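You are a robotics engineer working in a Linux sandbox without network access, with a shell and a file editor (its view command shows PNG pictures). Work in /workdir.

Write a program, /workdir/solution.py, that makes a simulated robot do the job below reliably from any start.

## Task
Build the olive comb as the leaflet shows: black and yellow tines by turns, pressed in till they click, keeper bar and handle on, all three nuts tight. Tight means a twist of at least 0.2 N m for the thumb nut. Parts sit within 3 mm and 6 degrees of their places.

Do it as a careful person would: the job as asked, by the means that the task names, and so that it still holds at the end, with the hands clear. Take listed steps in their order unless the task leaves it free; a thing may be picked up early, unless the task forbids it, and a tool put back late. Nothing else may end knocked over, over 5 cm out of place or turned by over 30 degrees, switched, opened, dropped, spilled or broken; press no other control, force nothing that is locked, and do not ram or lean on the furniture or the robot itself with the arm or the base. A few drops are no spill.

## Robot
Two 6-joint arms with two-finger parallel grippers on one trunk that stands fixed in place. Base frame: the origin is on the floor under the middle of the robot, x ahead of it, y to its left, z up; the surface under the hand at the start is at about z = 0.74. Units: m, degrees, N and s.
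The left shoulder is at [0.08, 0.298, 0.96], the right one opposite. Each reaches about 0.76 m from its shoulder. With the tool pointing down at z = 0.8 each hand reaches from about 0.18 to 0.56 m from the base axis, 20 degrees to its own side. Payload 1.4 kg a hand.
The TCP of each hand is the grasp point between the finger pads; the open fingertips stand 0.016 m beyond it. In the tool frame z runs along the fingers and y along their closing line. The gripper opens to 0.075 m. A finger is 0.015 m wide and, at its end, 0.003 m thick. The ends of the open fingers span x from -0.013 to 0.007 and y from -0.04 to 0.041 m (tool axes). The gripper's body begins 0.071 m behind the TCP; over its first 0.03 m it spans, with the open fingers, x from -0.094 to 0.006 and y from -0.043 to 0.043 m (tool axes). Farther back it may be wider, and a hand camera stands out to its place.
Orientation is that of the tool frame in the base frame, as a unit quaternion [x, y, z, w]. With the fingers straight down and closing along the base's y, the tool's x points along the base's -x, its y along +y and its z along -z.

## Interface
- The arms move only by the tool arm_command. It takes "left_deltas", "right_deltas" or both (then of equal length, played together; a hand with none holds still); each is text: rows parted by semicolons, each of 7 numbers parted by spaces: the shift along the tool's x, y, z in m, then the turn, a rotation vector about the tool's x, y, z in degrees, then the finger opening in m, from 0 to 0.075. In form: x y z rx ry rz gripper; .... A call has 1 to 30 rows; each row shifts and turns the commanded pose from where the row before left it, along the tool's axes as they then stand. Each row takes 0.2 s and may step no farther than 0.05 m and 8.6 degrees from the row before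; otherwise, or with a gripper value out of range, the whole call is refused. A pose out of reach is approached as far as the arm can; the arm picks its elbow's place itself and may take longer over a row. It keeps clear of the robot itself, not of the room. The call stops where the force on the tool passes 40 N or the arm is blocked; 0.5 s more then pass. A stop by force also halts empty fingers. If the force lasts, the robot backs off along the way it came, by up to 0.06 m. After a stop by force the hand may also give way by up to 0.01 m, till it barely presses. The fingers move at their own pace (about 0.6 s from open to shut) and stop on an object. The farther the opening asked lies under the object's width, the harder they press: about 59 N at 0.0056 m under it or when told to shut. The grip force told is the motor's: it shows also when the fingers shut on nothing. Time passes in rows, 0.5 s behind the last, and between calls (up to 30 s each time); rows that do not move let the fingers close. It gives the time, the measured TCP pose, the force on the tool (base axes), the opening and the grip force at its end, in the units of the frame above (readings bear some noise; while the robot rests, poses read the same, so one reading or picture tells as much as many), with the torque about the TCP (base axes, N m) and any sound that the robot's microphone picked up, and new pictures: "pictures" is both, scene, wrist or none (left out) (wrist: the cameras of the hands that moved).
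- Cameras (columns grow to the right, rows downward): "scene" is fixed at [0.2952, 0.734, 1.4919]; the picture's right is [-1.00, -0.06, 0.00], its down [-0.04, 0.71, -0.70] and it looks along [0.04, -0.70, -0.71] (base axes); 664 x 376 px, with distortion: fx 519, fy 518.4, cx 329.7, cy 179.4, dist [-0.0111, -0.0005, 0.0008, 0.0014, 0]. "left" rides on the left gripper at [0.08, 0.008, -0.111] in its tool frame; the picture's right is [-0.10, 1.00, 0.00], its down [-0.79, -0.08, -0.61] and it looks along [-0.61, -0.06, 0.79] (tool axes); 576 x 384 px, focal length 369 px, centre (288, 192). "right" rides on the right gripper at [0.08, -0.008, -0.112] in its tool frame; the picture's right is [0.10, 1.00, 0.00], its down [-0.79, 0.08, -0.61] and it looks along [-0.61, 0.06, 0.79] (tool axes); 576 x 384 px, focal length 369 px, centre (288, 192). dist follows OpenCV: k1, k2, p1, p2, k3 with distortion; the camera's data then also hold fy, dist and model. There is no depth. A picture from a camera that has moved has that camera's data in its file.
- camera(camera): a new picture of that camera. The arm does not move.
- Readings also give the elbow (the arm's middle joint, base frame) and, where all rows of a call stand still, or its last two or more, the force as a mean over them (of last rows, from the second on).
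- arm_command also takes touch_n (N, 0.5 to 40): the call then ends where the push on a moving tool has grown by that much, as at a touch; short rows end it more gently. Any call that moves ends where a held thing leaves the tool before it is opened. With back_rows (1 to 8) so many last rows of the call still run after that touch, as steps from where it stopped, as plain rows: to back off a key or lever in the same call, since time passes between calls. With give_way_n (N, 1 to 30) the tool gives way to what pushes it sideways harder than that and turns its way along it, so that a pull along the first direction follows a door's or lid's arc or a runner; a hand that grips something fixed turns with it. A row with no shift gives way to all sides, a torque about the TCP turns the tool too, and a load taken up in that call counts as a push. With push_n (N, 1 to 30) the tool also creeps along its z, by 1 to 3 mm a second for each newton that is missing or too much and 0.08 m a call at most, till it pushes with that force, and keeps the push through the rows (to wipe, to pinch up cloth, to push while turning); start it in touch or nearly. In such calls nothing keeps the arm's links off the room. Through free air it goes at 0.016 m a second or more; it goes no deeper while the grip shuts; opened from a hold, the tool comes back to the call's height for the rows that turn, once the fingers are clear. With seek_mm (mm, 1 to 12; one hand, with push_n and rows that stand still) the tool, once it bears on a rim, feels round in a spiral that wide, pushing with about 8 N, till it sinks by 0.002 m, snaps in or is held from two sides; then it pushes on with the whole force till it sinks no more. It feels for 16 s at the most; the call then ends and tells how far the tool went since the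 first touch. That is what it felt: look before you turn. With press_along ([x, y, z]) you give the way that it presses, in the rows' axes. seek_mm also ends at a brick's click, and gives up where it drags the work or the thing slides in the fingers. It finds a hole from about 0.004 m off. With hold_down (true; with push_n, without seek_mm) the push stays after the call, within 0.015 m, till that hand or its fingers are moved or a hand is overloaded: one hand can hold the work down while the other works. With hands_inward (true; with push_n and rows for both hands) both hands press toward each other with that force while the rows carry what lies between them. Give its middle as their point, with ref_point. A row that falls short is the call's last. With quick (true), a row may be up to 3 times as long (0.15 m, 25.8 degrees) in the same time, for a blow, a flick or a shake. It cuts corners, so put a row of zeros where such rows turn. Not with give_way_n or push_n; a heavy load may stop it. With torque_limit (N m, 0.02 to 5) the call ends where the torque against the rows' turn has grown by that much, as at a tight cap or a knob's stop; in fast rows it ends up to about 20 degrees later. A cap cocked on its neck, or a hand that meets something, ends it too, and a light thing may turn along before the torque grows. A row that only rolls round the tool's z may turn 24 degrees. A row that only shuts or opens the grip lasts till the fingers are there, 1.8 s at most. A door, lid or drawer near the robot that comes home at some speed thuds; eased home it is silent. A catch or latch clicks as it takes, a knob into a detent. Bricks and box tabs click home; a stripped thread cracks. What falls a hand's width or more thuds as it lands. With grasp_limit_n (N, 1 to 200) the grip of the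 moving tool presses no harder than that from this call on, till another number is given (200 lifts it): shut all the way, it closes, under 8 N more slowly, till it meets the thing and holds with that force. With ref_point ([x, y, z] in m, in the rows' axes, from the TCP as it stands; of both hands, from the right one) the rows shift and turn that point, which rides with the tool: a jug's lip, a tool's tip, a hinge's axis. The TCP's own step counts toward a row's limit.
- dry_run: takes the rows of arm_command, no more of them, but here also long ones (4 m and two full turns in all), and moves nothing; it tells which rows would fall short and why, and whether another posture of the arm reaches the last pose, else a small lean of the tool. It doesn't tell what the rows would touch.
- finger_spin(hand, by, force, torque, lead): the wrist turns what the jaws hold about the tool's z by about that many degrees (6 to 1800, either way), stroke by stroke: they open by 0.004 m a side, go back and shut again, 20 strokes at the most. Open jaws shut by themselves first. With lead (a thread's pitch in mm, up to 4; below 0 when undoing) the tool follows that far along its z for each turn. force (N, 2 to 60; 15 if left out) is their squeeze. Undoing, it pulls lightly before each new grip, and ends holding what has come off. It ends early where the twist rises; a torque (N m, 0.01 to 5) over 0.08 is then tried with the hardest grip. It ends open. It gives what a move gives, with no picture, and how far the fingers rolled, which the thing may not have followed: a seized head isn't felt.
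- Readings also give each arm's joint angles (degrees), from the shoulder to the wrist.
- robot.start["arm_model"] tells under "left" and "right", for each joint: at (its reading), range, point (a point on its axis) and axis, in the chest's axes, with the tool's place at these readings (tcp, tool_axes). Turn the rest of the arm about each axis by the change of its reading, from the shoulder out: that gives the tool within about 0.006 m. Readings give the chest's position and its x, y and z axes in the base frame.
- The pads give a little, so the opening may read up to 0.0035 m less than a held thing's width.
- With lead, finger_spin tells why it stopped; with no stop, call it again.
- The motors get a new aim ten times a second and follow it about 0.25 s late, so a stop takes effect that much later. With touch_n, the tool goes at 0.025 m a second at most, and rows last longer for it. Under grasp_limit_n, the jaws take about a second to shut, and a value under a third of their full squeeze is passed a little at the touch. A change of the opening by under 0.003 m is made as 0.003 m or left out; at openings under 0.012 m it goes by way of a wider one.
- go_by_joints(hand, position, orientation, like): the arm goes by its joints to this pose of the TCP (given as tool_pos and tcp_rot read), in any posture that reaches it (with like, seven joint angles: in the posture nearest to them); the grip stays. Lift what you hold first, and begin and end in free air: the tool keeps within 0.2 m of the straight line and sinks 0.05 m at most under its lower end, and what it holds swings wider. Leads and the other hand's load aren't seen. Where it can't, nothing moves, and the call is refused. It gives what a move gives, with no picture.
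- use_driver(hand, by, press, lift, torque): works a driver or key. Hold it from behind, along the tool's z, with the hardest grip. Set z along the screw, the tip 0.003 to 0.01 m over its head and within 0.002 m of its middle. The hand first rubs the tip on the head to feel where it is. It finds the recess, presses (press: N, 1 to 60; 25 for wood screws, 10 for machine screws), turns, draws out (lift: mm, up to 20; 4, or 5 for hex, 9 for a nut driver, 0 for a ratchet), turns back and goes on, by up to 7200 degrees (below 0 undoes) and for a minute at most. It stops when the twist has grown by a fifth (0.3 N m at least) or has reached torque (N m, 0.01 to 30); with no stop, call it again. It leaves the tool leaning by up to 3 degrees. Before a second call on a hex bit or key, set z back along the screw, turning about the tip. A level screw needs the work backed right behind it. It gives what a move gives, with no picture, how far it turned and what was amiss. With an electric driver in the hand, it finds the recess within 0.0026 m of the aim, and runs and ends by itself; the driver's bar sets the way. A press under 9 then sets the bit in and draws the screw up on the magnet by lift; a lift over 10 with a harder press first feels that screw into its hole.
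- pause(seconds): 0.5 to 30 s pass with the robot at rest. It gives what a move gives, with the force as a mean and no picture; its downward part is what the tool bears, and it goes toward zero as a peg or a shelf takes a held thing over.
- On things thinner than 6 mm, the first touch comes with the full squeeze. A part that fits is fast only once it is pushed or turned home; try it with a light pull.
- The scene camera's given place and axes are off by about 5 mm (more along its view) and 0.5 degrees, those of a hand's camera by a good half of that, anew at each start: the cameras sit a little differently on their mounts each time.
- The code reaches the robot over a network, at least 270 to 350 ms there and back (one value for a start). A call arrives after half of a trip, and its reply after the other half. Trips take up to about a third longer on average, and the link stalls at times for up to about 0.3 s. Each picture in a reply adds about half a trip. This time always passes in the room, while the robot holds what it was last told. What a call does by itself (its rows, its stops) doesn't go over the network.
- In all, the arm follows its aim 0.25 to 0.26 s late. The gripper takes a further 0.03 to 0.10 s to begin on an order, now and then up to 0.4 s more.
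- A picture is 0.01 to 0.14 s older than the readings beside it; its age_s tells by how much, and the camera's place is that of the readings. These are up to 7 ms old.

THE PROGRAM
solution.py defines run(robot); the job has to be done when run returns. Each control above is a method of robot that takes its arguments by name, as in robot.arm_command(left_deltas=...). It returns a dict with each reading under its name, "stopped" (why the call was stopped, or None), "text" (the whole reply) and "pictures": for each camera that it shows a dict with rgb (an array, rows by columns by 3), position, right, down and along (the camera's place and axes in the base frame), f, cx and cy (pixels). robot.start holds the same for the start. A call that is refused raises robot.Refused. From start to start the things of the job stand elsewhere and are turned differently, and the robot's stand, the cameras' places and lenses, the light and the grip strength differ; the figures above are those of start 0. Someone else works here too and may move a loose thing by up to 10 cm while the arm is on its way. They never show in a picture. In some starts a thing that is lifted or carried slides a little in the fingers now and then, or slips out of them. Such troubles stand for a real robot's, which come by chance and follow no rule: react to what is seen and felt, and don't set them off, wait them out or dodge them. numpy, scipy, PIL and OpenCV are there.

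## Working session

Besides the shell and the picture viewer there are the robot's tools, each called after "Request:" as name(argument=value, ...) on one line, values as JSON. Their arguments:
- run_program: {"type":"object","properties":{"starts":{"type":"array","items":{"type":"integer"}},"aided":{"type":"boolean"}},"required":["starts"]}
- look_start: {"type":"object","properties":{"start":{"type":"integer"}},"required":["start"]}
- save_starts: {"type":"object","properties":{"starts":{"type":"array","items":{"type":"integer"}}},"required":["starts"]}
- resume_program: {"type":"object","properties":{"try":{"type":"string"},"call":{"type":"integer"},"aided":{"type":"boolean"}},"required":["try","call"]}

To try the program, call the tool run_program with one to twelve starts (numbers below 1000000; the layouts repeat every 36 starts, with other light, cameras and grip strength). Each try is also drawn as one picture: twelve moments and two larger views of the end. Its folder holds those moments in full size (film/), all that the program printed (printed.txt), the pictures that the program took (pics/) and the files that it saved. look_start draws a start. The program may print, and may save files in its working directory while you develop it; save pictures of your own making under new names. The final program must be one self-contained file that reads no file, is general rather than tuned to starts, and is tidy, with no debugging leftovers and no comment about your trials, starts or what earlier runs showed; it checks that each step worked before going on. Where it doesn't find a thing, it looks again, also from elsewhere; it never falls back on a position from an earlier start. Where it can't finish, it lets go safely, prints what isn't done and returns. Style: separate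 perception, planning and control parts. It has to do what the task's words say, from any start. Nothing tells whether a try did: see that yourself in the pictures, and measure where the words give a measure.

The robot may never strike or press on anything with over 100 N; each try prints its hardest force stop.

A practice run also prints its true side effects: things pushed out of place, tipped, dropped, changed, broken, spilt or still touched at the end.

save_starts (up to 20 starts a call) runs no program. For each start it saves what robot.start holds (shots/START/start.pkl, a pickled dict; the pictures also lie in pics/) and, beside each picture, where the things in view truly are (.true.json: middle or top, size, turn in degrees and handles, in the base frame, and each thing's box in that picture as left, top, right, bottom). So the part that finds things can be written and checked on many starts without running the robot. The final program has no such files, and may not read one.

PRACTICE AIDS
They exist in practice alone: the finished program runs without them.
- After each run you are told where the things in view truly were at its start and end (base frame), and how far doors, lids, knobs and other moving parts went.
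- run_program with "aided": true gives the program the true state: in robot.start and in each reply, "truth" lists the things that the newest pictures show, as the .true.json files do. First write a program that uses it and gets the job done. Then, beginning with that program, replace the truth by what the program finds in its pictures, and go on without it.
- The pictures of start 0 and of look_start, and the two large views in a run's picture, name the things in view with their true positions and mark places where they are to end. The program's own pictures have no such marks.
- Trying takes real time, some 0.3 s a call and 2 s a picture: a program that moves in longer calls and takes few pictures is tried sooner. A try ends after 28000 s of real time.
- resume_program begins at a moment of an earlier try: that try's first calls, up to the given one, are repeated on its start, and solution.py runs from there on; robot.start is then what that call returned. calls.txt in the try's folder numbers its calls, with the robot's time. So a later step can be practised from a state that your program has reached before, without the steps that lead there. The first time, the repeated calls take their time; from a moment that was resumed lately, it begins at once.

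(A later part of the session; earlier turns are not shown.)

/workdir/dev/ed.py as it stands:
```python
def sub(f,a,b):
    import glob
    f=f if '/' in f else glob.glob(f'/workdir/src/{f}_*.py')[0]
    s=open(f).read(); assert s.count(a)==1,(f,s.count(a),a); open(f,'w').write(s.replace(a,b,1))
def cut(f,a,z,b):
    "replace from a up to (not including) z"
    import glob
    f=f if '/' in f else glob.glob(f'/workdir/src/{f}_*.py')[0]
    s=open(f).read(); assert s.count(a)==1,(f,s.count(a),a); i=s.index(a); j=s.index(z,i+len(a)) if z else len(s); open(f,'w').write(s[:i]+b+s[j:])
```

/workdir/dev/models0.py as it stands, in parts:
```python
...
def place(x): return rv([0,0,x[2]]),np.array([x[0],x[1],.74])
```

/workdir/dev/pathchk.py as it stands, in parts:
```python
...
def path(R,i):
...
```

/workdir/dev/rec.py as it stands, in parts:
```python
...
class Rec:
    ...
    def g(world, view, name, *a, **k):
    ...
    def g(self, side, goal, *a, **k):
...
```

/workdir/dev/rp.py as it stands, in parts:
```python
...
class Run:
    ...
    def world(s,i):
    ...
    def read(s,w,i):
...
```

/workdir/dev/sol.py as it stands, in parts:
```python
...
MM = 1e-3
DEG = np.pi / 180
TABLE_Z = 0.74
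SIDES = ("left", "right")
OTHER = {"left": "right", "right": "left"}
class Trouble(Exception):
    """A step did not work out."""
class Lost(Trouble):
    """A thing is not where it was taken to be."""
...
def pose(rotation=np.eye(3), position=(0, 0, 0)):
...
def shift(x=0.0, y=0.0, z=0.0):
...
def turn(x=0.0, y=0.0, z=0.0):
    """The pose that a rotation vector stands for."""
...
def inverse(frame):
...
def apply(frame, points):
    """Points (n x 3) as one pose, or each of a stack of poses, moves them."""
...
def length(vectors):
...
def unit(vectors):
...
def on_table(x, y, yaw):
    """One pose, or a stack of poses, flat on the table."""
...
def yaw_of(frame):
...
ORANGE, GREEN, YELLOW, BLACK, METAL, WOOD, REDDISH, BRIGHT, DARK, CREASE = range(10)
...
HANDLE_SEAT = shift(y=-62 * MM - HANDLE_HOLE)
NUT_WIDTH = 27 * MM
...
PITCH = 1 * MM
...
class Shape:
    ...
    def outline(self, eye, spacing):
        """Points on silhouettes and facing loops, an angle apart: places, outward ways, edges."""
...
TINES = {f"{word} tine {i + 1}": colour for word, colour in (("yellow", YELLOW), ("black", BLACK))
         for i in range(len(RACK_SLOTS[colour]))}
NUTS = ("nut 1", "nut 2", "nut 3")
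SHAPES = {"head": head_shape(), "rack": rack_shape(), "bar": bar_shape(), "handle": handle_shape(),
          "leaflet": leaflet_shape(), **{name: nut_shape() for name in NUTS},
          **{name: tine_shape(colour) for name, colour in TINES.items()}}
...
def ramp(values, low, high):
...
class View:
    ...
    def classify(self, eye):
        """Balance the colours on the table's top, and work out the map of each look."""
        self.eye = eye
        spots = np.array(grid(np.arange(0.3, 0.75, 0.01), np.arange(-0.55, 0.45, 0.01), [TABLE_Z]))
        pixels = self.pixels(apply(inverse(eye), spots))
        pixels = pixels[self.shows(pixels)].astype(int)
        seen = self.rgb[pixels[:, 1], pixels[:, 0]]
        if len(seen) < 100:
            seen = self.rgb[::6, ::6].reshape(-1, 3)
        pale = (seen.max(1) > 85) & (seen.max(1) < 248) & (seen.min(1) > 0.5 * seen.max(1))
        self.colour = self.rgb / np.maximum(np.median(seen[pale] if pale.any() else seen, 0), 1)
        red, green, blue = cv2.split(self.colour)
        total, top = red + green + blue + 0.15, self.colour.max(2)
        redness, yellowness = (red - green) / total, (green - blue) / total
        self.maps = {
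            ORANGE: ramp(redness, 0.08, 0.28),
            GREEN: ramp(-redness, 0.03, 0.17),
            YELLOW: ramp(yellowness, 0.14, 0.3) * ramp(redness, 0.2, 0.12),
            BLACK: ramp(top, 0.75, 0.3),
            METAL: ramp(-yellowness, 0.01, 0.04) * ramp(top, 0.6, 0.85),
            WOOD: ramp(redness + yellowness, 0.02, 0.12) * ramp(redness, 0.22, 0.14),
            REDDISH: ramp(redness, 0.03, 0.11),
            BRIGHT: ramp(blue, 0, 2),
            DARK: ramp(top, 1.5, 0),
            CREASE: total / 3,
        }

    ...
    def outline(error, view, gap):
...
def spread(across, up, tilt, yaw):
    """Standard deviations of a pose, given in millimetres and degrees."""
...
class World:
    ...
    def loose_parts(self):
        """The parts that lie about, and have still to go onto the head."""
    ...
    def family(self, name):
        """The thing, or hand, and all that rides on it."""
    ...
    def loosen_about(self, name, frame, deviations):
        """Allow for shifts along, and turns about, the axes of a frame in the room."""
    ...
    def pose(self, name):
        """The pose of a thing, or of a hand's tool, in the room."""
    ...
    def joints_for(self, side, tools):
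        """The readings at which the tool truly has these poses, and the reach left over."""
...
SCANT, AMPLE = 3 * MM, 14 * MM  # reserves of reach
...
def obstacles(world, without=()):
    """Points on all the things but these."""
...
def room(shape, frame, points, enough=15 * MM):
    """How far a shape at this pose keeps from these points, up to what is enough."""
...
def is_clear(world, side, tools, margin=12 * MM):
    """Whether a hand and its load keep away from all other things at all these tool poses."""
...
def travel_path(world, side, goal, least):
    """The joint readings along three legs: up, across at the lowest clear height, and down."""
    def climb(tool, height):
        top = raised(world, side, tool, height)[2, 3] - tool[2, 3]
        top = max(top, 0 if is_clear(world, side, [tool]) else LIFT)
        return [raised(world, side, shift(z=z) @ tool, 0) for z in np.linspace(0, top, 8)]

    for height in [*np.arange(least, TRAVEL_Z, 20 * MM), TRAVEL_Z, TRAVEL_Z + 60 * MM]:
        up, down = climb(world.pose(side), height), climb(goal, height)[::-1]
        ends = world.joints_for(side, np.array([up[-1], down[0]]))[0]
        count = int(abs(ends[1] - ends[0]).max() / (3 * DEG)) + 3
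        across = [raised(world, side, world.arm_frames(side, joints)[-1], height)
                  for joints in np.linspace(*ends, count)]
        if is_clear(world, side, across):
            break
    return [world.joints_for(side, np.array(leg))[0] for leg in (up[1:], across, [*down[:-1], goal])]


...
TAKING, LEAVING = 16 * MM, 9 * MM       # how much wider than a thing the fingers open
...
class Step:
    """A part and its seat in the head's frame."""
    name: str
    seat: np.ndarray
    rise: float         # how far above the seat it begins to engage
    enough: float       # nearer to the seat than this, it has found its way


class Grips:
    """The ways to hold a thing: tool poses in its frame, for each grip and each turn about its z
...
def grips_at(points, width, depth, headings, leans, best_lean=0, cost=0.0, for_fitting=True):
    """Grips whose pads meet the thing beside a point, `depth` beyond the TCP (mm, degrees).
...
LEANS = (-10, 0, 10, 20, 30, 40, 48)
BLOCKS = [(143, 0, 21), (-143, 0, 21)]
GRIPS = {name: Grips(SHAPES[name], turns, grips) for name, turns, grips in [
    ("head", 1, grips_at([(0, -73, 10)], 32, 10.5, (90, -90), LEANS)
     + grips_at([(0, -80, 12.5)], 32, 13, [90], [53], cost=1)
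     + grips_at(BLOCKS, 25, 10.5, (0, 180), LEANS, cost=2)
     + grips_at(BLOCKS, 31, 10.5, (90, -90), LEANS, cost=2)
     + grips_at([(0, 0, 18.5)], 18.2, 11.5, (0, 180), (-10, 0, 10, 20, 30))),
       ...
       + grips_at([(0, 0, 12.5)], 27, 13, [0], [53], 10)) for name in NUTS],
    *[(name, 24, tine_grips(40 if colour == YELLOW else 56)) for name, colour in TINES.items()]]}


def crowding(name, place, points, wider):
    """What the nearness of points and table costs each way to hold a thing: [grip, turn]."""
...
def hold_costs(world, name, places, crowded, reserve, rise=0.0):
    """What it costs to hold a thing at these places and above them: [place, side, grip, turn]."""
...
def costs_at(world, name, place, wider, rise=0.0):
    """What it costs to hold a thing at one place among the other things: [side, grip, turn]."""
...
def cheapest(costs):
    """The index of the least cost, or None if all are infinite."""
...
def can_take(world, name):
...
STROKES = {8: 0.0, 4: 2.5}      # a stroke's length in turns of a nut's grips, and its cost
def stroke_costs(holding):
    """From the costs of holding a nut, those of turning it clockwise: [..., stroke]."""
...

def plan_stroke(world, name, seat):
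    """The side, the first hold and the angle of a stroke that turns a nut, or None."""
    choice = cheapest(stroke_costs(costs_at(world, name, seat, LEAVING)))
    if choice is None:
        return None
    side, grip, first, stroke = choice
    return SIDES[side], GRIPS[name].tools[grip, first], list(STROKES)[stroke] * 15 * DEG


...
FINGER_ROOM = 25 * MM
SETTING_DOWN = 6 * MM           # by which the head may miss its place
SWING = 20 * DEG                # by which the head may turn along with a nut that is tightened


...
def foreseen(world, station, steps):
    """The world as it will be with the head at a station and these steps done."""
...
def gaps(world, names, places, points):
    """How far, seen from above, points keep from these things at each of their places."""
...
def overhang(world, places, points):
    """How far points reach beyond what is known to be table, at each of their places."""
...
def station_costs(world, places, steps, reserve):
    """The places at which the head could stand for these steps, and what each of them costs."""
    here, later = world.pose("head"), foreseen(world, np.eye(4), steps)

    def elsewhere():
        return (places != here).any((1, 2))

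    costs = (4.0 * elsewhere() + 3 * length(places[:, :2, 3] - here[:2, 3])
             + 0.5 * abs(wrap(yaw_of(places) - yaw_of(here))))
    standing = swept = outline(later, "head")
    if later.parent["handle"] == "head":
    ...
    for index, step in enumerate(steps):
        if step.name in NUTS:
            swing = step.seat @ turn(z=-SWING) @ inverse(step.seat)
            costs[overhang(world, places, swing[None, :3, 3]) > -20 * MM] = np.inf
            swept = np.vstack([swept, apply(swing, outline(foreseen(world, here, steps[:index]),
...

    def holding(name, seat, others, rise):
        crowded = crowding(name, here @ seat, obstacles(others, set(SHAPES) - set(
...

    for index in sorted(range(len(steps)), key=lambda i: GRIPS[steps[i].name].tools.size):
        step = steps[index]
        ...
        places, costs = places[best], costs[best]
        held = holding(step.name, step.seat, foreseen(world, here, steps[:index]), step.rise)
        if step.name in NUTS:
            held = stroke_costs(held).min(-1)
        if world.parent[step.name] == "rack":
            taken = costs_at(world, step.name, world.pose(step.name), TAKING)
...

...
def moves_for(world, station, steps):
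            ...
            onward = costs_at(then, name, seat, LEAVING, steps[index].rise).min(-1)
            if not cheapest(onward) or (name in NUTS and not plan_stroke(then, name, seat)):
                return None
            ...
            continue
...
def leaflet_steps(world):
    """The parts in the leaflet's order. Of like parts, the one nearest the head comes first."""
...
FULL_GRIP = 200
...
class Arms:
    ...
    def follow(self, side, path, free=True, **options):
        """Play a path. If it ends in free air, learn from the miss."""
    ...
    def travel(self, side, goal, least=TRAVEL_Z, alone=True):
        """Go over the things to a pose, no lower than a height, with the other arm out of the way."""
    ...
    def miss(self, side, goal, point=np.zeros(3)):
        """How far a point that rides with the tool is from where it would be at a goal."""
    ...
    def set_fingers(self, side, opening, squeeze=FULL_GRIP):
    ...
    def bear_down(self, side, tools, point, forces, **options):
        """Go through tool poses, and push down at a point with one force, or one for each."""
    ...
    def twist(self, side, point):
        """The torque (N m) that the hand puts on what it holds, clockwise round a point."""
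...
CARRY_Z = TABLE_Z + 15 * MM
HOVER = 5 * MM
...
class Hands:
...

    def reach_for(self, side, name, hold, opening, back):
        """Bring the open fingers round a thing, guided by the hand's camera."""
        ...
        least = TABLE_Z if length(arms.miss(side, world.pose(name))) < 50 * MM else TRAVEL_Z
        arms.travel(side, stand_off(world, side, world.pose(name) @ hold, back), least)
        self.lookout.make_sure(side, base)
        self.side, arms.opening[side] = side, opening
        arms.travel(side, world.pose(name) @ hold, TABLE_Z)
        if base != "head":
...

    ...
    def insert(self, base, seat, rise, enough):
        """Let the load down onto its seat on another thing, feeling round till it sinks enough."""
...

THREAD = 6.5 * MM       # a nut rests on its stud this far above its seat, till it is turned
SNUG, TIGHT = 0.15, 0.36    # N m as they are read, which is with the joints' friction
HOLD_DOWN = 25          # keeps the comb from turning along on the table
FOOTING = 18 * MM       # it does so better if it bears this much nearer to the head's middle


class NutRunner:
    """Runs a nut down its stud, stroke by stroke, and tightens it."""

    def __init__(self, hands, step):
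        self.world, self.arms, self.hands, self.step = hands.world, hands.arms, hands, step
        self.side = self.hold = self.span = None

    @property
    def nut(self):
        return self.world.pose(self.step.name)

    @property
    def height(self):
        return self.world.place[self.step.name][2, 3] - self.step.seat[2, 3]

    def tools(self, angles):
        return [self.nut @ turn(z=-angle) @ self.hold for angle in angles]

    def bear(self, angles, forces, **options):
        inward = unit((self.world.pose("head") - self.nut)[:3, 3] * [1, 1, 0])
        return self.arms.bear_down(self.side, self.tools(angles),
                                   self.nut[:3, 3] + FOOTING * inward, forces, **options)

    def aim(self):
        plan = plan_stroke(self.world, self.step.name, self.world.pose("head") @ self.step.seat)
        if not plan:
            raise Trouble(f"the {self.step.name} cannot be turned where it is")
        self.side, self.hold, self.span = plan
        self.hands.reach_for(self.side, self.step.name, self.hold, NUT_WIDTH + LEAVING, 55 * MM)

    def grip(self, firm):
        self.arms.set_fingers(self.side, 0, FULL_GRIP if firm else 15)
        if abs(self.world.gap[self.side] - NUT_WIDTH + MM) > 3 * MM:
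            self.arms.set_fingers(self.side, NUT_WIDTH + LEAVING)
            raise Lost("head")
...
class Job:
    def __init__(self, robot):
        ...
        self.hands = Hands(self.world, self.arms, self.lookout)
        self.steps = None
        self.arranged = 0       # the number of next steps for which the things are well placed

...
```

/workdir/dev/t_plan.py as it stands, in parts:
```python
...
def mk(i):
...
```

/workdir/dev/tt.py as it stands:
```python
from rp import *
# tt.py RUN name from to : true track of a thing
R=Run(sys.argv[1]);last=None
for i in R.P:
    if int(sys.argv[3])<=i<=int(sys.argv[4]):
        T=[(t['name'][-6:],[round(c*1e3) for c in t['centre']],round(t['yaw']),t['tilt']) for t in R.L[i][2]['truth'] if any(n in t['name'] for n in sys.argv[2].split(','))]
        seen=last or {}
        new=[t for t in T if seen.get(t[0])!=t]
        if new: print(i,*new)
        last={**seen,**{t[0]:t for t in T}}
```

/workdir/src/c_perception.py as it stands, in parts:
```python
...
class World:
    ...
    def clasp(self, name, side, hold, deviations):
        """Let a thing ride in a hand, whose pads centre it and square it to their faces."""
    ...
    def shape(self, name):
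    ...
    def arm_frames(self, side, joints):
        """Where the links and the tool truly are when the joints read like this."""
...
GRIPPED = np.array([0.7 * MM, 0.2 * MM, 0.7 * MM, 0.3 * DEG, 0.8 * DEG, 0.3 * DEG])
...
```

View /workdir/v/a.png

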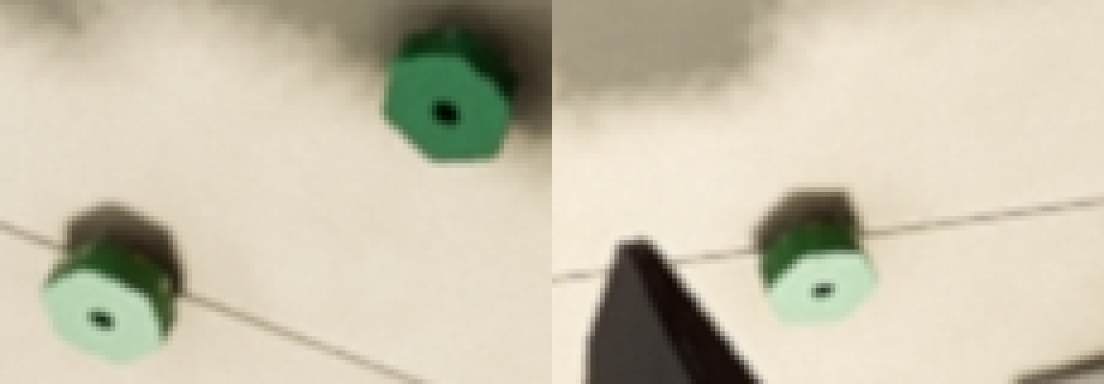

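```bash
cd /workdir/dev && export OMP_NUM_THREADS=1 && python - <<'EOF'
from rp import *
R=Run('019_start90');w=R.world(133);R.read(w,137)
w.clasp('head','left',GRIPS['head'].tools[48,0],GRIPPED)
goal=shift(z=HOVER)@on_table(.519,-.102,140*DEG)@inverse(w.place['head'])
P=np.vstack(travel_path(w,'left',goal,CARRY_Z));pts=obstacles(w,['head'])
for q in P[::2]:
    T=w.arm_frames('left',q)[-1];H=T@w.place['head']
    print((T[:3,3]*1e3).round(),(H[:3,3]*1e3).round(),(apply(H,np.array([[-.16,0,0]]))[0]*1e3).round(),round(room(SHAPES['head'],H,pts,.05)*1e3),round(room(w.shape('left'),T,pts,.05)*1e3))
print([R.L[i][2]['left_contact_force'] for i in range(136,142)],[R.L[i][2]['left_ft_torque'] for i in range(136,142)],[R.L[i][2]['left_finger_gap'] for i in range(136,142)])
EOF
python tt.py 019_start90 head 120 150; sed -n '/^class World/,/^def track/p' ../src/c_perception.py | head -150
```

```text
[631. 269. 784.] [650. 128. 753.] [665. -32. 753.] 21 17
[631. 269. 812.] [650. 128. 780.] [665. -32. 780.] 26 28
[631. 269. 839.] [650. 128. 808.] [665. -32. 807.] 43 45
[631. 269. 866.] [650. 128. 835.] [665. -32. 834.] 49 50
[626. 256. 866.] [649. 115. 836.] [667. -44. 837.] 42 50
[615. 230. 867.] [644.  90. 839.] [671. -68. 842.] 27 41
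[603. 205. 868.] [639.  66. 841.] [674. -90. 846.] 13 26
[590. 182. 870.] [633.  44. 844.] [ 677. -110.  849.] 16 31
[577. 159. 872.] [627.  24. 845.] [ 679. -127.  850.] 21 27
[564. 138. 875.] [620.   6. 847.] [ 679. -143.  851.] 22 22
[549. 118. 876.] [612. -11. 847.] [ 679. -156.  850.] 18 28
[535.  99. 878.] [604. -27. 848.] [ 679. -168.  849.] 15 29
[520.  81. 880.] [595. -41. 848.] [ 677. -178.  847.] 20 20
[505.  65. 881.] [586. -53. 847.] [ 674. -186.  845.] 12 24
[489.  49. 881.] [576. -64. 846.] [ 671. -192.  843.] 15 19
[474.  35. 880.] [566. -73. 845.] [ 667. -197.  841.] 16 27
[458.  22. 879.] [556. -81. 843.] [ 663. -201.  839.] 24 37
[443.  10. 876.] [546. -88. 841.] [ 657. -203.  837.] 43 50
[428.  -1. 873.] [535. -94. 839.] [ 652. -204.  835.] 50 50
[413. -11. 868.] [ 524. -100.  836.] [ 645. -205.  834.] 50 50
[405. -15. 865.] [ 519. -102.  834.] [ 642. -205.  834.] 50 50
[405. -15. 840.] [ 519. -102.  809.] [ 642. -205.  809.] 50 50
[405. -15. 814.] [ 519. -102.  783.] [ 642. -205.  783.] 44 50
[405. -15. 789.] [ 519. -102.  758.] [ 642. -205.  758.] 44 50
[[1.2, 0.0, 0.9], [-2.4, -0.3, 0.9], [-0.1, 0.9, -0.9], [-0.1, 0.3, 0.2], [-2.7, 2.7, 0.9], [-2.1, 2.1, 0.6]] [[0.03, 0.05, 0.01], [-0.03, -0.2, 0.0], [0.08, 0.2, 0.04], [-0.07, 0.08, -0.13], [-0.14, 0.08, -0.07], [-0.06, 0.1, -0.04]] [0.047, 0.0317, 0.0317, 0.0317, 0.0317, 0.0397]
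128 ('b head', [680, 130, 767], 95, 0)
143 ('b head', [537, -78, 767], 139, 0)
class World:
    """A Kalman filter over the poses of the things and the errors of arms and cameras.

    A thing's pose counts from its parent: a hand, another thing, or None for the room.
    """

    def __init__(self, scene_picture):
        axes = [scene_picture[key] for key in ("right", "down", "along")]
        self.scene_as_told = from_axes(axes, scene_picture["position"])
        self.mount = dict(CAMERA_MOUNT)
        self.joints, self.gap, self.block = {}, {}, {}
        self.table = None       # two corners of what is known to be table
        self.mishaps = []       # tool poses that did not work out
        size = 0
        for name in (*SIDES, "scene", *SHAPES):
            self.block[name] = size + np.arange(len(ARM_SPREAD) if name in SIDES else 6)
            size += len(self.block[name])
        self.covariance = np.zeros((size, size))
        self.start_over()

    def start_over(self):
        self.parent, self.place = {}, {}
        self.errors = {side: np.zeros(len(ARM_SPREAD)) for side in SIDES}
        self.covariance *= 0
        for side in SIDES:
            self.loosen(side, ARM_SPREAD)
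        self.put("scene", self.scene_as_told, spread(5, 10, 0.5, 0.5))

    def fork(self):
        """A copy to try things on."""
        return copy.deepcopy(self)

    def adopt(self, other):
        self.__dict__.update(other.fork().__dict__)

    # ---- things

    def things(self):
        return [name for name in SHAPES if name in self.place]

    def loose_parts(self):
        """The parts that lie about, and have still to go onto the head."""
        return [name for name in self.things()
                if self.parent[name] is None and name not in ("head", "rack", "leaflet")]

    def family(self, name):
        """The thing, or hand, and all that rides on it."""
        riders = [other for other in self.things() if self.parent[other] == name]
        return [name] + [member for rider in riders for member in self.family(rider)]

    def put(self, name, place, deviations=np.zeros(6), parent=None):
        self.parent[name], self.place[name] = parent, place
        self.covariance[self.block[name]] = self.covariance[:, self.block[name]] = 0
        self.loosen(name, deviations)

    def loosen(self, name, deviations):
        block = self.block[name]
        self.covariance[block, block] += deviations**2

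    def loosen_about(self, name, frame, deviations):
        """Allow for shifts along, and turns about, the axes of a frame in the room."""
        slopes = np.linalg.solve(frame_twists(self.pose(name)), frame_twists(frame)) * deviations
        self.covariance[np.ix_(self.block[name], self.block[name])] += slopes @ slopes.T

    def jostle(self, name, deviations):
        """Allow for shifts and turns of a thing on the table."""
        self.loosen_about(name, shift(*self.pose(name)[:3, 3]),
                          deviations * [1, 1, 1, 1, 1, name not in NUTS])

    def clasp(self, name, side, hold, deviations):
        """Let a thing ride in a hand, whose pads centre it and square it to their faces."""
        off = self.relative(name, side) @ hold
        in_hand = shift(off[0, 3], 0, off[2, 3]) @ turn(y=rotation_vector(off)[1]) @ inverse(hold)
        self.put(name, in_hand, parent=side)
        self.loosen_about(name, self.pose(side), deviations)

    def held(self, side):
        """The thing in a hand, or None."""
        return next((name for name in self.things() if self.parent[name] == side), None)

    def forget(self, name):
        for member in self.family(name):
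            self.place.pop(member, None)
            self.parent.pop(member, None)

    def pose(self, name):
        """The pose of a thing, or of a hand's tool, in the room."""
        if name is None:
            return np.eye(4)
        if name in SIDES:
            return self.arm_frames(name, self.joints[name])[-1]
        return self.pose(self.parent[name]) @ self.place[name]

    def relative(self, name, frame):
        return inverse(self.pose(frame)) @ self.pose(name)

    def shape(self, name):
        return hand_shape(round(self.gap[name] / MM)) if name in SIDES else SHAPES[name]

    def eye(self, camera):
        return self.pose(camera) @ self.mount.get(camera, np.eye(4))

    # ---- arms

    def read_arm(self, side, joints, gap):
        """Take an arm's new reading; the farther it has moved, the less its local errors hold."""
        moved = joints - self.joints.get(side, joints)
        self.joints[side], self.gap[side] = joints, gap
        self.fade(side, LOCAL, 0.98 * np.exp(-length(moved) / 0.6), 0)
        self.fade(side, PLAY, np.exp(-abs(moved[0]) / (3 * BACKLASH)),
                  -BACKLASH * np.sign(moved[0]))

    def fade(self, side, part, keep, towards):
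        block = self.block[side][part]
        self.errors[side][part] = keep * self.errors[side][part] + (1 - keep) * towards
        self.covariance[block] *= keep
        self.covariance[:, block] *= keep
        self.covariance[block, block] += (1 - keep**2) * ARM_SPREAD[part]**2

    def joint_errors(self, side, joints):
        out = np.zeros_like(joints) + self.errors[side][ZEROS]
        out[..., :1] += self.errors[side][PLAY]
        out[..., 1:3] += self.errors[side][SAG] * sag_loads(joints)
        return out

    def arm_frames(self, side, joints):
        """Where the links and the tool truly are when the joints read like this."""
        errors = self.errors[side]
        frames = link_frames(joints + self.joint_errors(side, joints))
        frames[-1] = frames[-1] @ nudge(errors[TOOL] + errors[LOCAL])
        return ARM_BASE[side] @ nudge(errors[BASE]) @ frames

    def joints_for(self, side, tools):
        """The readings at which the tool truly has these poses, and the reach left over."""
        errors = self.errors[side]
        joints, spare = solve_joints(inverse(ARM_BASE[side] @ nudge(errors[BASE])) @ tools
                                     @ inverse(nudge(errors[TOOL] + errors[LOCAL])))
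        return joints - self.joint_errors(side, joints - errors[ZEROS]), spare

    # ---- filtering

    def twists(self, name):
        """How a thing or hand moves in the room with each entry of the state (6 x n)."""
        if name is None:
            return np.zeros((6, len(self.covariance)))
        if name not in SIDES:
            out = self.twists(self.parent[name])
            out[:, self.block[name]] = frame_twists(self.pose(name))
            return out
        frames = self.arm_frames(name, self.joints[name])
```

```bash
cd /workdir && export OMP_NUM_THREADS=1 && cat > /tmp/e.py <<'EOF'
import sys; sys.path.insert(0,'dev')
from ed import *
sub('c','''        self.maps = {
            ORANGE: ramp(redness, 0.08, 0.28),
            GREEN: ramp(-redness, 0.03, 0.17),''','''        greenness = (green - np.maximum(red, 0.7 * red + 0.3 * blue)) / np.minimum(total, 1.8)
        self.maps = {
            ORANGE: ramp(redness, 0.08, 0.28),
            GREEN: ramp(greenness, 0.03, 0.14),''')
sub('d','''        if is_clear(world, side, across):
''','''        if is_clear(world, side, across, np.interp(count, [5, 12], [12 * MM, 24 * MM])):
''')
sub('e','''    enough: float       # nearer to the seat than this, it has found its way
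''','''    enough: float       # nearer to the seat than this, it has found its way
    post: np.ndarray = None     # for a nut on the bar, the head's frame with x towards the far end
''')
sub('e',"grips_at(BLOCKS, 25, 10.5, (0, 180), LEANS, cost=2)","grips_at(BLOCKS, 25, 10.5, (0, 180), LEANS, cost=6)")
sub('e','''for name, colour in TINES.items()]]}
''','''for name, colour in TINES.items()]]}
GRIPS["far end"] = Grips(SHAPES["head"], 1, grips_at([(143, 0, 33)], 32, 11.5, (0, 180), LEANS))
''')
cut('e','def plan_stroke(','''

# ====''','''def steadying_costs(world, step, places, reserve, without=()):
    """What it costs the other hand to steady the far end of the head at these places, while a nut
    is turned: [place, side that turns, grip]. Each hand has to keep to its own side."""
    if step.post is None:
        return np.zeros((len(places), len(SIDES), 1))
    crowded = crowding("far end", world.pose("head") @ step.post, obstacles(world, without), LEAVING)
    costs = hold_costs(world, "far end", places @ step.post, crowded, reserve)[..., 0]
    outward = (places @ step.post)[:, 1, 0, None] * [1, -1]
    return np.where(outward[..., None] > 0.35, costs, np.inf)[:, ::-1]


def plan_stroke(world, step):
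    """The side, first hold and angle of a stroke that turns a nut, and where on the head the other
    hand has to be; or None."""
    head = world.pose("head")
    steadying = steadying_costs(world, step, head[None], SCANT)[0]
    choice = cheapest(stroke_costs(costs_at(world, step.name, head @ step.seat, LEAVING)
                                   + steadying.min(1)[:, None, None]))
    if choice is None:
        return None
    side, grip, first, stroke = choice
    post = GRIPS["far end"].tools[steadying[side].argmin(), 0]
    return (SIDES[side], GRIPS[step.name].tools[grip, first], list(STROKES)[stroke] * 15 * DEG,
            None if step.post is None else step.post @ post)
''')
cut('e','''    standing = swept = outline(later, "head")''','''    def holding(''','''    points, apart = outline(later, "head"), set(SHAPES) - set(later.family("head"))
    if later.parent["handle"] == "head":
        costs[overhang(world, places, apply(HANDLE_SEAT, np.array([[0, 20 * MM, 0]]))) > 0] = np.inf
    for name, least, enough in (("rack", 12 * MM, 40 * MM), ("leaflet", 20 * MM, 70 * MM)):
        gap = gaps(world, [name], places, points)
        costs += np.where(gap > least, 2 * ramp(gap, enough, least), np.inf)
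    places, costs = places[np.isfinite(costs)], costs[np.isfinite(costs)]
    costs += 3 * ramp(overhang(world, places, np.zeros((1, 3))), -70 * MM, -15 * MM)**2
    for name in world.loose_parts():
        in_the_way = gaps(world, [name], places, points) < FINGER_ROOM
        costs[in_the_way] += 1.5 if can_take(world, name) else np.inf

''')
sub('e',''', apart = outline(later, "head"), set(SHAPES) - set(later.family("head"))''',''' = outline(later, "head")''')
cut('e','''    def holding(''','''    for index in sorted(''','''    def reserves():
        return reserve + SETTING_DOWN * elsewhere()[:, None]

    def off_head(then):
        return set(SHAPES) - set(then.family("head"))

    def holding(name, seat, then, rise):
        crowded = crowding(name, here @ seat, obstacles(then, off_head(then) | {name}), LEAVING)
        return hold_costs(world, name, places @ seat, crowded, reserves(), rise)

''')
sub('e','''        held = holding(step.name, step.seat, foreseen(world, here, steps[:index]), step.rise)
        if step.name in NUTS:
            held = stroke_costs(held).min(-1)
''','''        then = foreseen(world, here, steps[:index])
        held = holding(step.name, step.seat, then, step.rise)
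        if step.name in NUTS:
            steadying = steadying_costs(then, step, places, reserves(), off_head(then))
            held = stroke_costs(held).min(-1) + steadying.min(-1)[..., None, None] / 2
''')
sub('e','''SWING = 20 * DEG                # by which the head may turn along with a nut that is tightened
''','')
sub('e',"not plan_stroke(then, name, seat)","not plan_stroke(then, steps[index])")
sub('g','''    def reach_for(self, side, name, hold, opening, back):''','''    def reach_for(self, side, name, hold, opening, back, alone=True):''')
sub('g',"@ hold, back), least)","@ hold, back), least, alone)")
sub('g',"arms.travel(side, world.pose(name) @ hold, TABLE_Z)","arms.travel(side, world.pose(name) @ hold, TABLE_Z, alone)")
cut('g','THREAD = 6.5','''

# ====''','''THREAD = 6.5 * MM       # a nut rests on its stud this far above its seat, till it is turned
SNUG = 0.15             # N m by which the twist grows when a nut has come down
TIGHT, VERY_TIGHT = 0.36, 0.48      # N m as they are read, which is with the wrist's friction
HOLD_DOWN = 33          # N that keep the comb from turning along, if the other hand cannot help
FOOTING = 18 * MM       # they do so better if they bear this much nearer to the head's middle


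class NutRunner:
    """Runs a nut down its stud, stroke by stroke, and tightens it."""

    def __init__(self, hands, step):
        self.world, self.arms, self.hands, self.step = hands.world, hands.arms, hands, step
        self.push = HOLD_DOWN if step.post is None else 0
        self.side = self.hold = self.span = None

    @property
    def nut(self):
        return self.world.pose(self.step.name)

    @property
    def height(self):
        return self.world.place[self.step.name][2, 3] - self.step.seat[2, 3]

    def tools(self, angles):
        return np.array([self.nut @ turn(z=-angle) @ self.hold for angle in angles])

    def bear(self, angles, forces, **options):
        inward = unit((self.world.pose("head") - self.nut)[:3, 3] * [1, 1, 0])
        return self.arms.bear_down(self.side, self.tools(angles),
                                   self.nut[:3, 3] + FOOTING * inward, forces, **options)

    def aim(self):
        """Put one hand's open fingers round the nut, and the other's astride the comb's far end."""
        world, hands, name = self.world, self.hands, self.step.name
        plan = plan_stroke(world, self.step)
        if not plan:
            raise Trouble(f"the {name} cannot be turned where it is")
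        self.side, self.hold, self.span, post = plan

        def unsteadied(within):
            return post is not None and length(
                self.arms.miss(OTHER[self.side], world.pose("head") @ post)) > within

        if unsteadied(12 * MM):
            hands.reach_for(OTHER[self.side], "head", post, GRIPS["far end"].widths[0] + LEAVING,
                            70 * MM)
        hands.reach_for(self.side, name, self.hold, NUT_WIDTH + LEAVING, 55 * MM, post is None)
        if unsteadied(18 * MM):
            raise Lost("head")

    def grip(self, firm):
        self.arms.set_fingers(self.side, 0, FULL_GRIP if firm else 15)
        if abs(self.world.gap[self.side] - NUT_WIDTH + MM) > 3 * MM:
            self.arms.set_fingers(self.side, NUT_WIDTH + LEAVING)
            raise Lost("head")
        if firm and self.push:
            self.bear([0] * 4, np.linspace(6, self.push, 4))

    def release(self, under_load, drift):
        """Let go of the nut, and note how far it has gone down and the head may have turned."""
        world, name = self.world, self.step.name
        angle = -yaw_of(inverse(self.nut) @ world.pose(self.side) @ inverse(self.hold))
        if under_load:
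            self.bear([angle - 2 * DEG] * 4, np.linspace(self.push, 0, 4))
        self.arms.set_fingers(self.side, NUT_WIDTH + LEAVING)
        sunk = min(PITCH * angle / (2 * np.pi), self.height)
        world.place[name] = shift(z=-sunk) @ world.place[name]
        world.loosen_about("head", self.nut, spread(1.5, 0, 0, drift))

    def stroke(self):
        """Grip the nut, turn it and let it go. Tells whether it became snug."""
        firm = self.height < 1.4 * PITCH
        self.grip(firm)
        angles = np.arange(self.span, DEG, -15 * DEG)[::-1]
        free = self.bear(angles, self.push * firm, torque_limit=SNUG)
        snug = "torque" in (self.arms.reply["stopped"] or "")
        self.release(self.push and firm and free, 0.6 if free else 3)
        if not free and not snug:
            raise Trouble(f"the {self.side} arm was stopped as it turned the {self.step.name}")
        return snug

    def run_down(self):
        turned = 0.0
        for strokes in itertools.count():
            if strokes % 4 == 0:
                self.aim()
            else:
                back = self.tools(np.arange(0, self.span - DEG, 15 * DEG)[::-1])
                self.arms.follow(self.side, self.world.joints_for(self.side, back)[0], quick=True)
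            if self.stroke():
                return
            turned += self.span
            if turned / (2 * np.pi) > 1.6 * THREAD / PITCH:
                raise Trouble(f"the {self.step.name} does not take the thread")

    def wring(self):
        """Turn the snug nut on, little by little. Tells whether it came to bear enough twist."""
        self.aim()
        self.grip(firm=True)
        twists = []
        for angle in np.arange(4, 34 if self.push else 50, 4) * DEG:
            self.bear([angle], self.push)
            twists.append(self.arms.twist(self.side, self.nut[:3, 3]))
            if len(twists) >= 4 and np.mean(twists[-4:]) >= VERY_TIGHT:
                break
        self.release(True, 5)
        return np.mean(twists[-4:]) >= TIGHT

    def tighten(self):
        for _ in range(2):
            self.run_down()
            if self.wring():
                return
        raise Trouble(f"the {self.step.name} does not get tight")
''')
sub('g','''        if step.name in NUTS:
            NutRunner(self.hands, step).tighten()
''','''        if step.name in self.slack_nuts:
            NutRunner(self.hands, step).tighten()
            self.slack_nuts.remove(step.name)
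''')
sub('g','''        self.steps = None
''','''        self.steps, self.slack_nuts = None, set(NUTS)
''')
EOF
python /tmp/e.py; python build.py x4; cat dev/x4.py dev/t_plan.py
```

```text
def main(job, rec, label):
    w, a = job.world, job.arms
    if not label:
        job.look_round(); rec.snap('surveyed')
    try:
        while job.steps:
            rec.snap(job.steps[0].name)
            job.persist(job.steps[0]); job.steps.pop(0)
        print('done')
    except Trouble as t: print('GAVE UP', t); say('GAVE UP', t)
    job.withdraw()
import sys,pickle,time,os;sys.path.insert(0,'/workdir');sys.path.insert(0,'/workdir/dev');os.chdir('/workdir')
from sol import *
import sol as S,tab
from mont import mont
np.set_printoptions(precision=2,suppress=True,linewidth=200)
LEAF=pickle.load(open('dev/leaf.pkl','rb'))
def tp(t):
    T=on_table(*t['centre'][:2],t['yaw']*DEG)
    return T@shift(y=.035) if t['name']=='comb head' else T
def mk(i):
    d=pickle.load(open(f'shots/{i}/start.pkl','rb'));w=World(d['pictures']['scene']);T=tab.truth(i)
    for h in SIDES: w.read_arm(h,solve_joints(inverse(ARM_BASE[h])@parking(h))[0],.075)
    g=lambda n:[tp(t) for t in T if t['name']==n]
    w.put('head',g('comb head')[0]);w.put('bar',g('keeper bar')[0]);w.put('handle',g('comb handle')[0]);w.put('leaflet',LEAF[i])
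    L=g('long tine');w.put('rack',on_table(*np.mean([t[:2,3] for t in L],0),yaw_of(L[0]))@shift(y=-.024))
    for c in (BLACK,YELLOW):
        for n,s in zip([n for n in TINES if TINES[n]==c],RACK_SLOTS[c]): w.put(n,s,parent='rack')
    N=g('thumb nut');rng=np.random.default_rng(i)
    v=View('scene',d['pictures']['scene']);v.classify(w.eye('scene'));w.put('nut 1',np.eye(4))
    N+=[c for c in candidates(w,[v],'nut 1',WORK_AREA) if all(length(c[:2,3]-n[:2,3])>.03 for n in N)]
    for n,p in zip(NUTS,N): w.put(n,p)
    if os.environ.get('ERR'):
        r=np.random.default_rng(i+int(os.environ['ERR']))
        for h in SIDES: w.errors[h][[0,1,9,10,11]]=r.normal(size=5)*[.008,.008,3*DEG,2*DEG,2*DEG]
    for n in NUTS[len(N):]:
        while True:
            p=shift(*rng.uniform(-.08,.02,1),*rng.uniform(-.12,.1,1))@N[0]
            if gaps(w,w.things(),p,footprint(n))>.03: w.put(n,p);break
    P=obstacles(w)[:-1,:2];w.table=(P.min(0)-[0,.11],P.max(0)+[0,.11])
    return w
def draw(ws,lab):
    a=np.full((300,400,3),255,np.uint8);px=lambda p:np.c_[200-(p[:,1]+.05)*330,300-(p[:,0]-.02)*330].astype(np.int32)
    cv2.rectangle(a,*map(tuple,px(np.array(ws[0].table))),(200,200,200),1)
    for k,w in enumerate(ws):
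        for n in w.things():
            col={'head':(0,100,255),'bar':(120,120,120),'handle':(30,80,140),'rack':(100,200,220),'leaflet':(255,200,200)}.get(n,(0,160,0) if n in NUTS else (0,0,0))
            for s in SHAPES[n].solids:
                h=cv2.convexHull(px(apply(w.pose(n),s.corners)))
                cv2.fillConvexPoly(a,h,col) if k==1 else cv2.polylines(a,[h],True,col if k==0 else (255,0,255) if n=='head' else col)
    for h in SIDES: cv2.circle(a,tuple(px(ARM_BASE[h][None,:3,3])[0]),4,(0,0,0),-1)
    cv2.putText(a,str(lab),(3,22),0,.7,(0,0,255),2);return a
if __name__=='__main__':
  ims=[]
  for i in eval(sys.argv[1]):
    w=mk(i);t0=time.time();steps=leaflet_steps(w);ws=[w.fork()];s=f'{i:2d}'
    try:
      served=0
      for k,st in enumerate(steps):
        if served<=0:
            for n in w.loose_parts():
              for _ in range(2):
                if not can_take(w,n):
                    P=plan_slide(w,n)
                    if P: w.put(n,P[3]@w.pose(n));s+=f' [SLIDE {n} {P[2]} {P[3][:2,3]}]'
                    elif (m:=plan_clearing(w,n)): w.put(*m);s+=f' [CLEAR {m[0]}]'
            moves,served=plan_arrangement(w,steps[k:]);s+=f' <{served}>'
            for n,p in moves:
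                g=plan_grip(w,n,p);w.put(n,p);s+=' [%s %s%d %.2f,%.2f,%d]'%(n,'LR'[g[0]],g[1],p[0,3],p[1,3],yaw_of(p)/DEG)
            ws.append(w.fork())
        g=plan_grip(w,st.name,w.pose('head')@st.seat,st.rise)
        lean=lambda T:round(np.arccos(-T[2,2])/DEG)
        if k in(0,4,5,10) or k>10: s+=' %s%s%d'%(st.name[0],'LR'[g[0]],lean(GRIPS[st.name].tools[g[1],0]))
        if st.name in NUTS:
            h,T,sp=plan_stroke(w,st.name,w.pose('head')@st.seat);s+='/%s%d:%d'%(h[0],lean(T),round(sp/DEG))
        w.put(st.name,st.seat,parent='head');served-=1
    except Trouble as e: s+=' FAIL '+str(e)
    print(s,'%.0fs'%(time.time()-t0),flush=True);ims.append(draw(ws,i))
  mont(ims,sys.argv[2] if len(sys.argv)>2 else 'v/a.png',5,.9)
```

```bash
cd /workdir && export OMP_NUM_THREADS=1 && python - <<'EOF'
import sys; sys.path.insert(0,'dev')
from ed import *
sub('/workdir/dev/t_plan.py',"h,T,sp=plan_stroke(w,st.name,w.pose('head')@st.seat);s+='/%s%d:%d'%(h[0],lean(T),round(sp/DEG))","h,T,sp,po=plan_stroke(w,st);s+='/%s%d%s%s'%(h[0],lean(T),'' if sp>2 else ':60','' if po is None else '+%d'%lean(po))")
sub('/workdir/dev/t_plan.py',"s+=' [%s %s%d %.2f,%.2f,%d]'%(n,'LR'[g[0]],g[1],p[0,3],p[1,3],yaw_of(p)/DEG)","s+=' [H%s%d %.2f,%.2f,%d]'%('LR'[g[0]],g[1],p[0,3],p[1,3],yaw_of(p)/DEG) if n=='head' else ' [%s]'%n[0]")
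sub('/workdir/dev/t_plan.py',"if k in(0,4,5,10) or k>10: s+=","if k>11 and k!=14: s+=")
EOF
(python dev/t_plan.py "range(0,18)" v/a.png > /tmp/p1.txt 2>&1 &  python dev/t_plan.py "range(18,36)" v/b.png > /tmp/p2.txt 2>&1; wait); cat /tmp/p1.txt /tmp/p2.txt | sed 's/0\././g'
```

```text
 0 <16> [b] [n] nR30/r53 nL0/l0:60 nR0/l30 17s
 1 <16> [HR1 .41,-.06,-59] nR30/r10 nR30/r0 nR0/r30 15s
 2 <16> [b] [h] [n] [HL5 .41,.19,-120] nR30/l10 nL0/l0 nR30/l30 17s
 3 <16> [b] [h] [HR4 .41,-.07,-50] nR30/r0 nR0/r10 nR0/r30 15s
 4 <16> [HR2 .43,.07,-59] nR30/r10:60 nR30/l10:60 nR30/r30 16s
 5 <16> [h] [n] [n] [n] [HL66 .44,.36,-100] nL0/l10 nL0/l0 nL30/l30 16s
 6 <16> [n] [n] [HR38 .50,-.01,-100] nR20/r53 nL0/l10:60 nR0/l30 13s
 7 <16> [b] [h] [HL2 .42,-.04,-59] nR0/r0:60 nR0/r0:60 nR0/r30 14s
 8 <11> [HL4 .56,.08,-100] <5> [h] [n] [n] [HR5 .48,-.38,-120] nR0/r10 nR20/r10 nR30/r30 36s
 9 <14> [b] [HL64 .45,.01,100] nR30/l53 nR30/r0:60 <2> [HL10 .51,.05,-40] nR30/r30 22s
10 <16> [b] [h] [n] [HL4 .48,.04,-120] nR30/r53 nL30/l10:60 nR20/l30 14s
11 <16> [b] nR0/r53 nR30/l53 nR0/l30 16s
12 <16> [b] [HR31 .46,-.14,-50] nR30/r10 nR30/r10 nR0/r30 14s
13 <16> [HR2 .41,-.08,-59] nR0/r0 nR0/r0 nR20/r30 14s
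14 <16> [h] [n] [n] [HR4 .52,-.26,-90] nR0/r0:60 nR20/r10:60 nR30/r30 15s
15 <16> [h] [n] [HL46 .39,-.06,119] nR0/r0 nR0/r10 nR0/r10 14s
16 <16> [h] [HR11 .39,-.03,130] nR0/r0 nR0/r0 nR20/r10 17s
17 <16> [n] [HL2 .50,-.01,-100] nR0/r53 nL0/l10:60 nR0/l30 14s
18 [SLIDE handle .04 [-.03 -.02]] <11> [HL48 .54,.36,150] <1> [b] <1> [n] nL0/l53 <1> [n] [HL10 .56,.40,10] nL0/l53 <2> [h] [n] [HL9 .56,.34,180] nL30/l10 101s
19 <16> [n] [HL1 .44,.08,-100] nR0/r53 nL0/l10 nR0/l30 14s
20 <16> [n] [HL6 .44,.03,-120] nR20/r53 nL0/l0:60 nR10/l30 16s
21 <16> [b] [HL3 .41,-.08,-59] nR0/r0 nR20/r0 nR20/r30 14s
22 <16> [b] [h] [n] [n] [HL5 .44,.24,-80] nR30/l0 nL0/l10 nL30/l30 17s
23 <14> [b] [n] [HR62 .45,-.15,100] nR0/r0 nR20/r10 <2> [HR9 .51,-.09,-130] nR30/l30 22s
24 [SLIDE nut 3 .075 [-.03  .02]] <14> [n] [HR13 .45,-.16,110] nR30/r0 nR0/r0 <2> [h] [n] [HR9 .49,-.06,-140] nR10/l30 26s
25 <16> [h] [n] [n] [HL1 .48,.29,-109] nR30/l10 nL20/l10 nL30/l30 14s
26 <16> [n] [n] [HL3 .48,.03,-109] nR0/r53 nL0/l0:60 nR20/l30 14s
27 <16> [b] [h] [n] [HL1 .43,.08,-120] nR0/l0 nL0/l0 nR20/l30 16s
28 <16> [h] [n] [n] [HL3 .45,.10,-140] nR0/l10 nL0/l10 nR30/l30 17s
29 <16> [h] [n] [HL2 .43,.15,-109] nR30/l0 nL0/l0 nR30/l30 16s
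30 <16> [n] [HR4 .45,-.00,-59] nR30/r10:60 nR20/l53 nR30/r30 14s
31 <16> [n] [HL66 .49,.01,-100] nR20/r53 nL30/l0:60 nR30/l30 13s
32 <11> [HR14 .64,-.07,-80] [HL56 .67,.24,-90] <5> [b] [n] [HL5 .64,.01,-80] [HR4 .51,-.36,-90] nR30/r10:60 nR0/r0:60 nR20/r30 39s
33 [SLIDE nut 3 .075 [-.04 -.01]] <16> [h] [n] [HL35 .49,.13,-120] nR10/r53 nL30/l10:60 nR30/l30 18s
34 [SLIDE nut 2 .075 [-.04 -.01]] <16> [h] [n] [n] [HL12 .42,-.04,140] nR0/r0:60 nR30/r10:60 nR10/r10 18s
35 <16> [h] [n] [HL1 .44,.15,-100] nR0/l0 nL0/l10 nR30/l30 18s
```

```bash
cd /workdir && export OMP_NUM_THREADS=1 && for d in runs/015*; do grep -A1 "> wring\|> run_down" $d/out.txt | grep -o "lean [0-9]*" | tr -d 'lean ' | uniq | tr '\n' ' '; echo -n "| "; done; echo; grep -n "def hand_shape" -B1 -A17 src/b_shapes.py; cd dev; python - <<'EOF'
from t_plan import *
w=mk(11);st=leaflet_steps(w)
for k in (12,15):
    t=foreseen(w,w.pose('head'),st[:k]);s=st[k]
    c=crowding(s.name,w.pose('head')@s.seat,obstacles(t,set(SHAPES)-set(t.family('head'))),LEAVING)
    for g,r in zip(GRIPS[s.name].tools[:,0],c): print('%3d'%round(np.arccos(-g[2,2])/DEG),' '.join('.' if np.isinf(x) else '%d'%round(x*4) for x in r))
EOF
```

```text
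| | | | | | | | | | | | 
264-@functools.lru_cache(maxsize=None)
265:def hand_shape(gap_mm, stroke_mm=0):
266-    """Fingers, gripper body, wrist motor and camera, in the tool's frame.
267-
268-    With a stroke, the fingers fill all the room that they pass through as they open by that much.
269-    """
270-    camera = [[(x, y, z) for x, z in ((89, -105), (102, -122), (85, -136), (71, -118))]
271-              for y in (-20, 20)]
272-    solids = [box(-94, 6, -43, 43, -101, -70), cone(-44, 0, -240, -101, 36, 36),
273-              Solid(*camera, PLAIN), box(-10, 80, -12, 12, -130, -114)]
274-    sections = [(16, -6.5, 3), (-12, -28, 7.5), (-40, -54, 19), (-56, -88, 25), (-70, -88, 28)]
275-    for s in (1, -1):
276-        rings = [rectangle(back, 6.3, s * gap_mm / 2, s * ((gap_mm + stroke_mm) / 2 + thick), z)
277-                 for z, back, thick in sections]
278-        solids += [Solid(a, b, PLAIN) for a, b in itertools.pairwise(rings)]
279-    return Shape(solids)
280-
281-
282-# A finger's outline as its own camera sees it, from the outer flank over the tip to the back edge;
 10 4 4 4 5 5 5 6 . . . . . 4 . . . . . 7 4 5 5 4 4
  0 3 3 3 3 3 6 . . . . . . 3 . . . . . . 8 3 3 3 3
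 10 5 5 4 5 6 . . . . . . . 5 . . . . . . . 8 5 5 5
 20 5 6 6 . . . . . . . 6 7 5 7 6 . . . . . . . 6 6
 30 7 . . . . . 7 7 . 7 7 7 7 6 7 7 . 7 7 . . . . .
 40 . . . . . . 6 6 8 7 7 . 6 . 7 7 7 6 7 . . . . .
 48 . . . . . 7 6 6 7 . . . 6 . . . 7 7 6 7 . . . .
 53 . . . . . 3 3 3 4 4 4 4 3 4 4 4 3 3 3 3 . . . .
 10 5 . . . . . . . . . . . 5 5 4 5 5 5 5 5 5 5 4 5
  0 3 . . . . . . . . . . . 3 3 3 3 3 3 3 3 3 3 3 3
 10 5 . . . . . . . . . . . 5 5 5 5 5 5 5 5 5 5 5 5
 20 5 7 . 6 5 8 5 . 5 6 . 7 5 7 . 6 6 5 5 5 6 6 . 7
 30 6 5 7 7 7 7 5 7 7 7 7 5 6 6 . . . . 5 . . . . 6
 40 6 4 8 7 7 6 5 6 7 7 8 4 6 . . . . . . . . . . .
 48 6 5 . . 8 6 5 6 8 . . 5 6 . . . . . . . . . . .
 53 3 3 4 4 4 4 3 4 4 4 4 3 3 . . . . . . . . . . .
```

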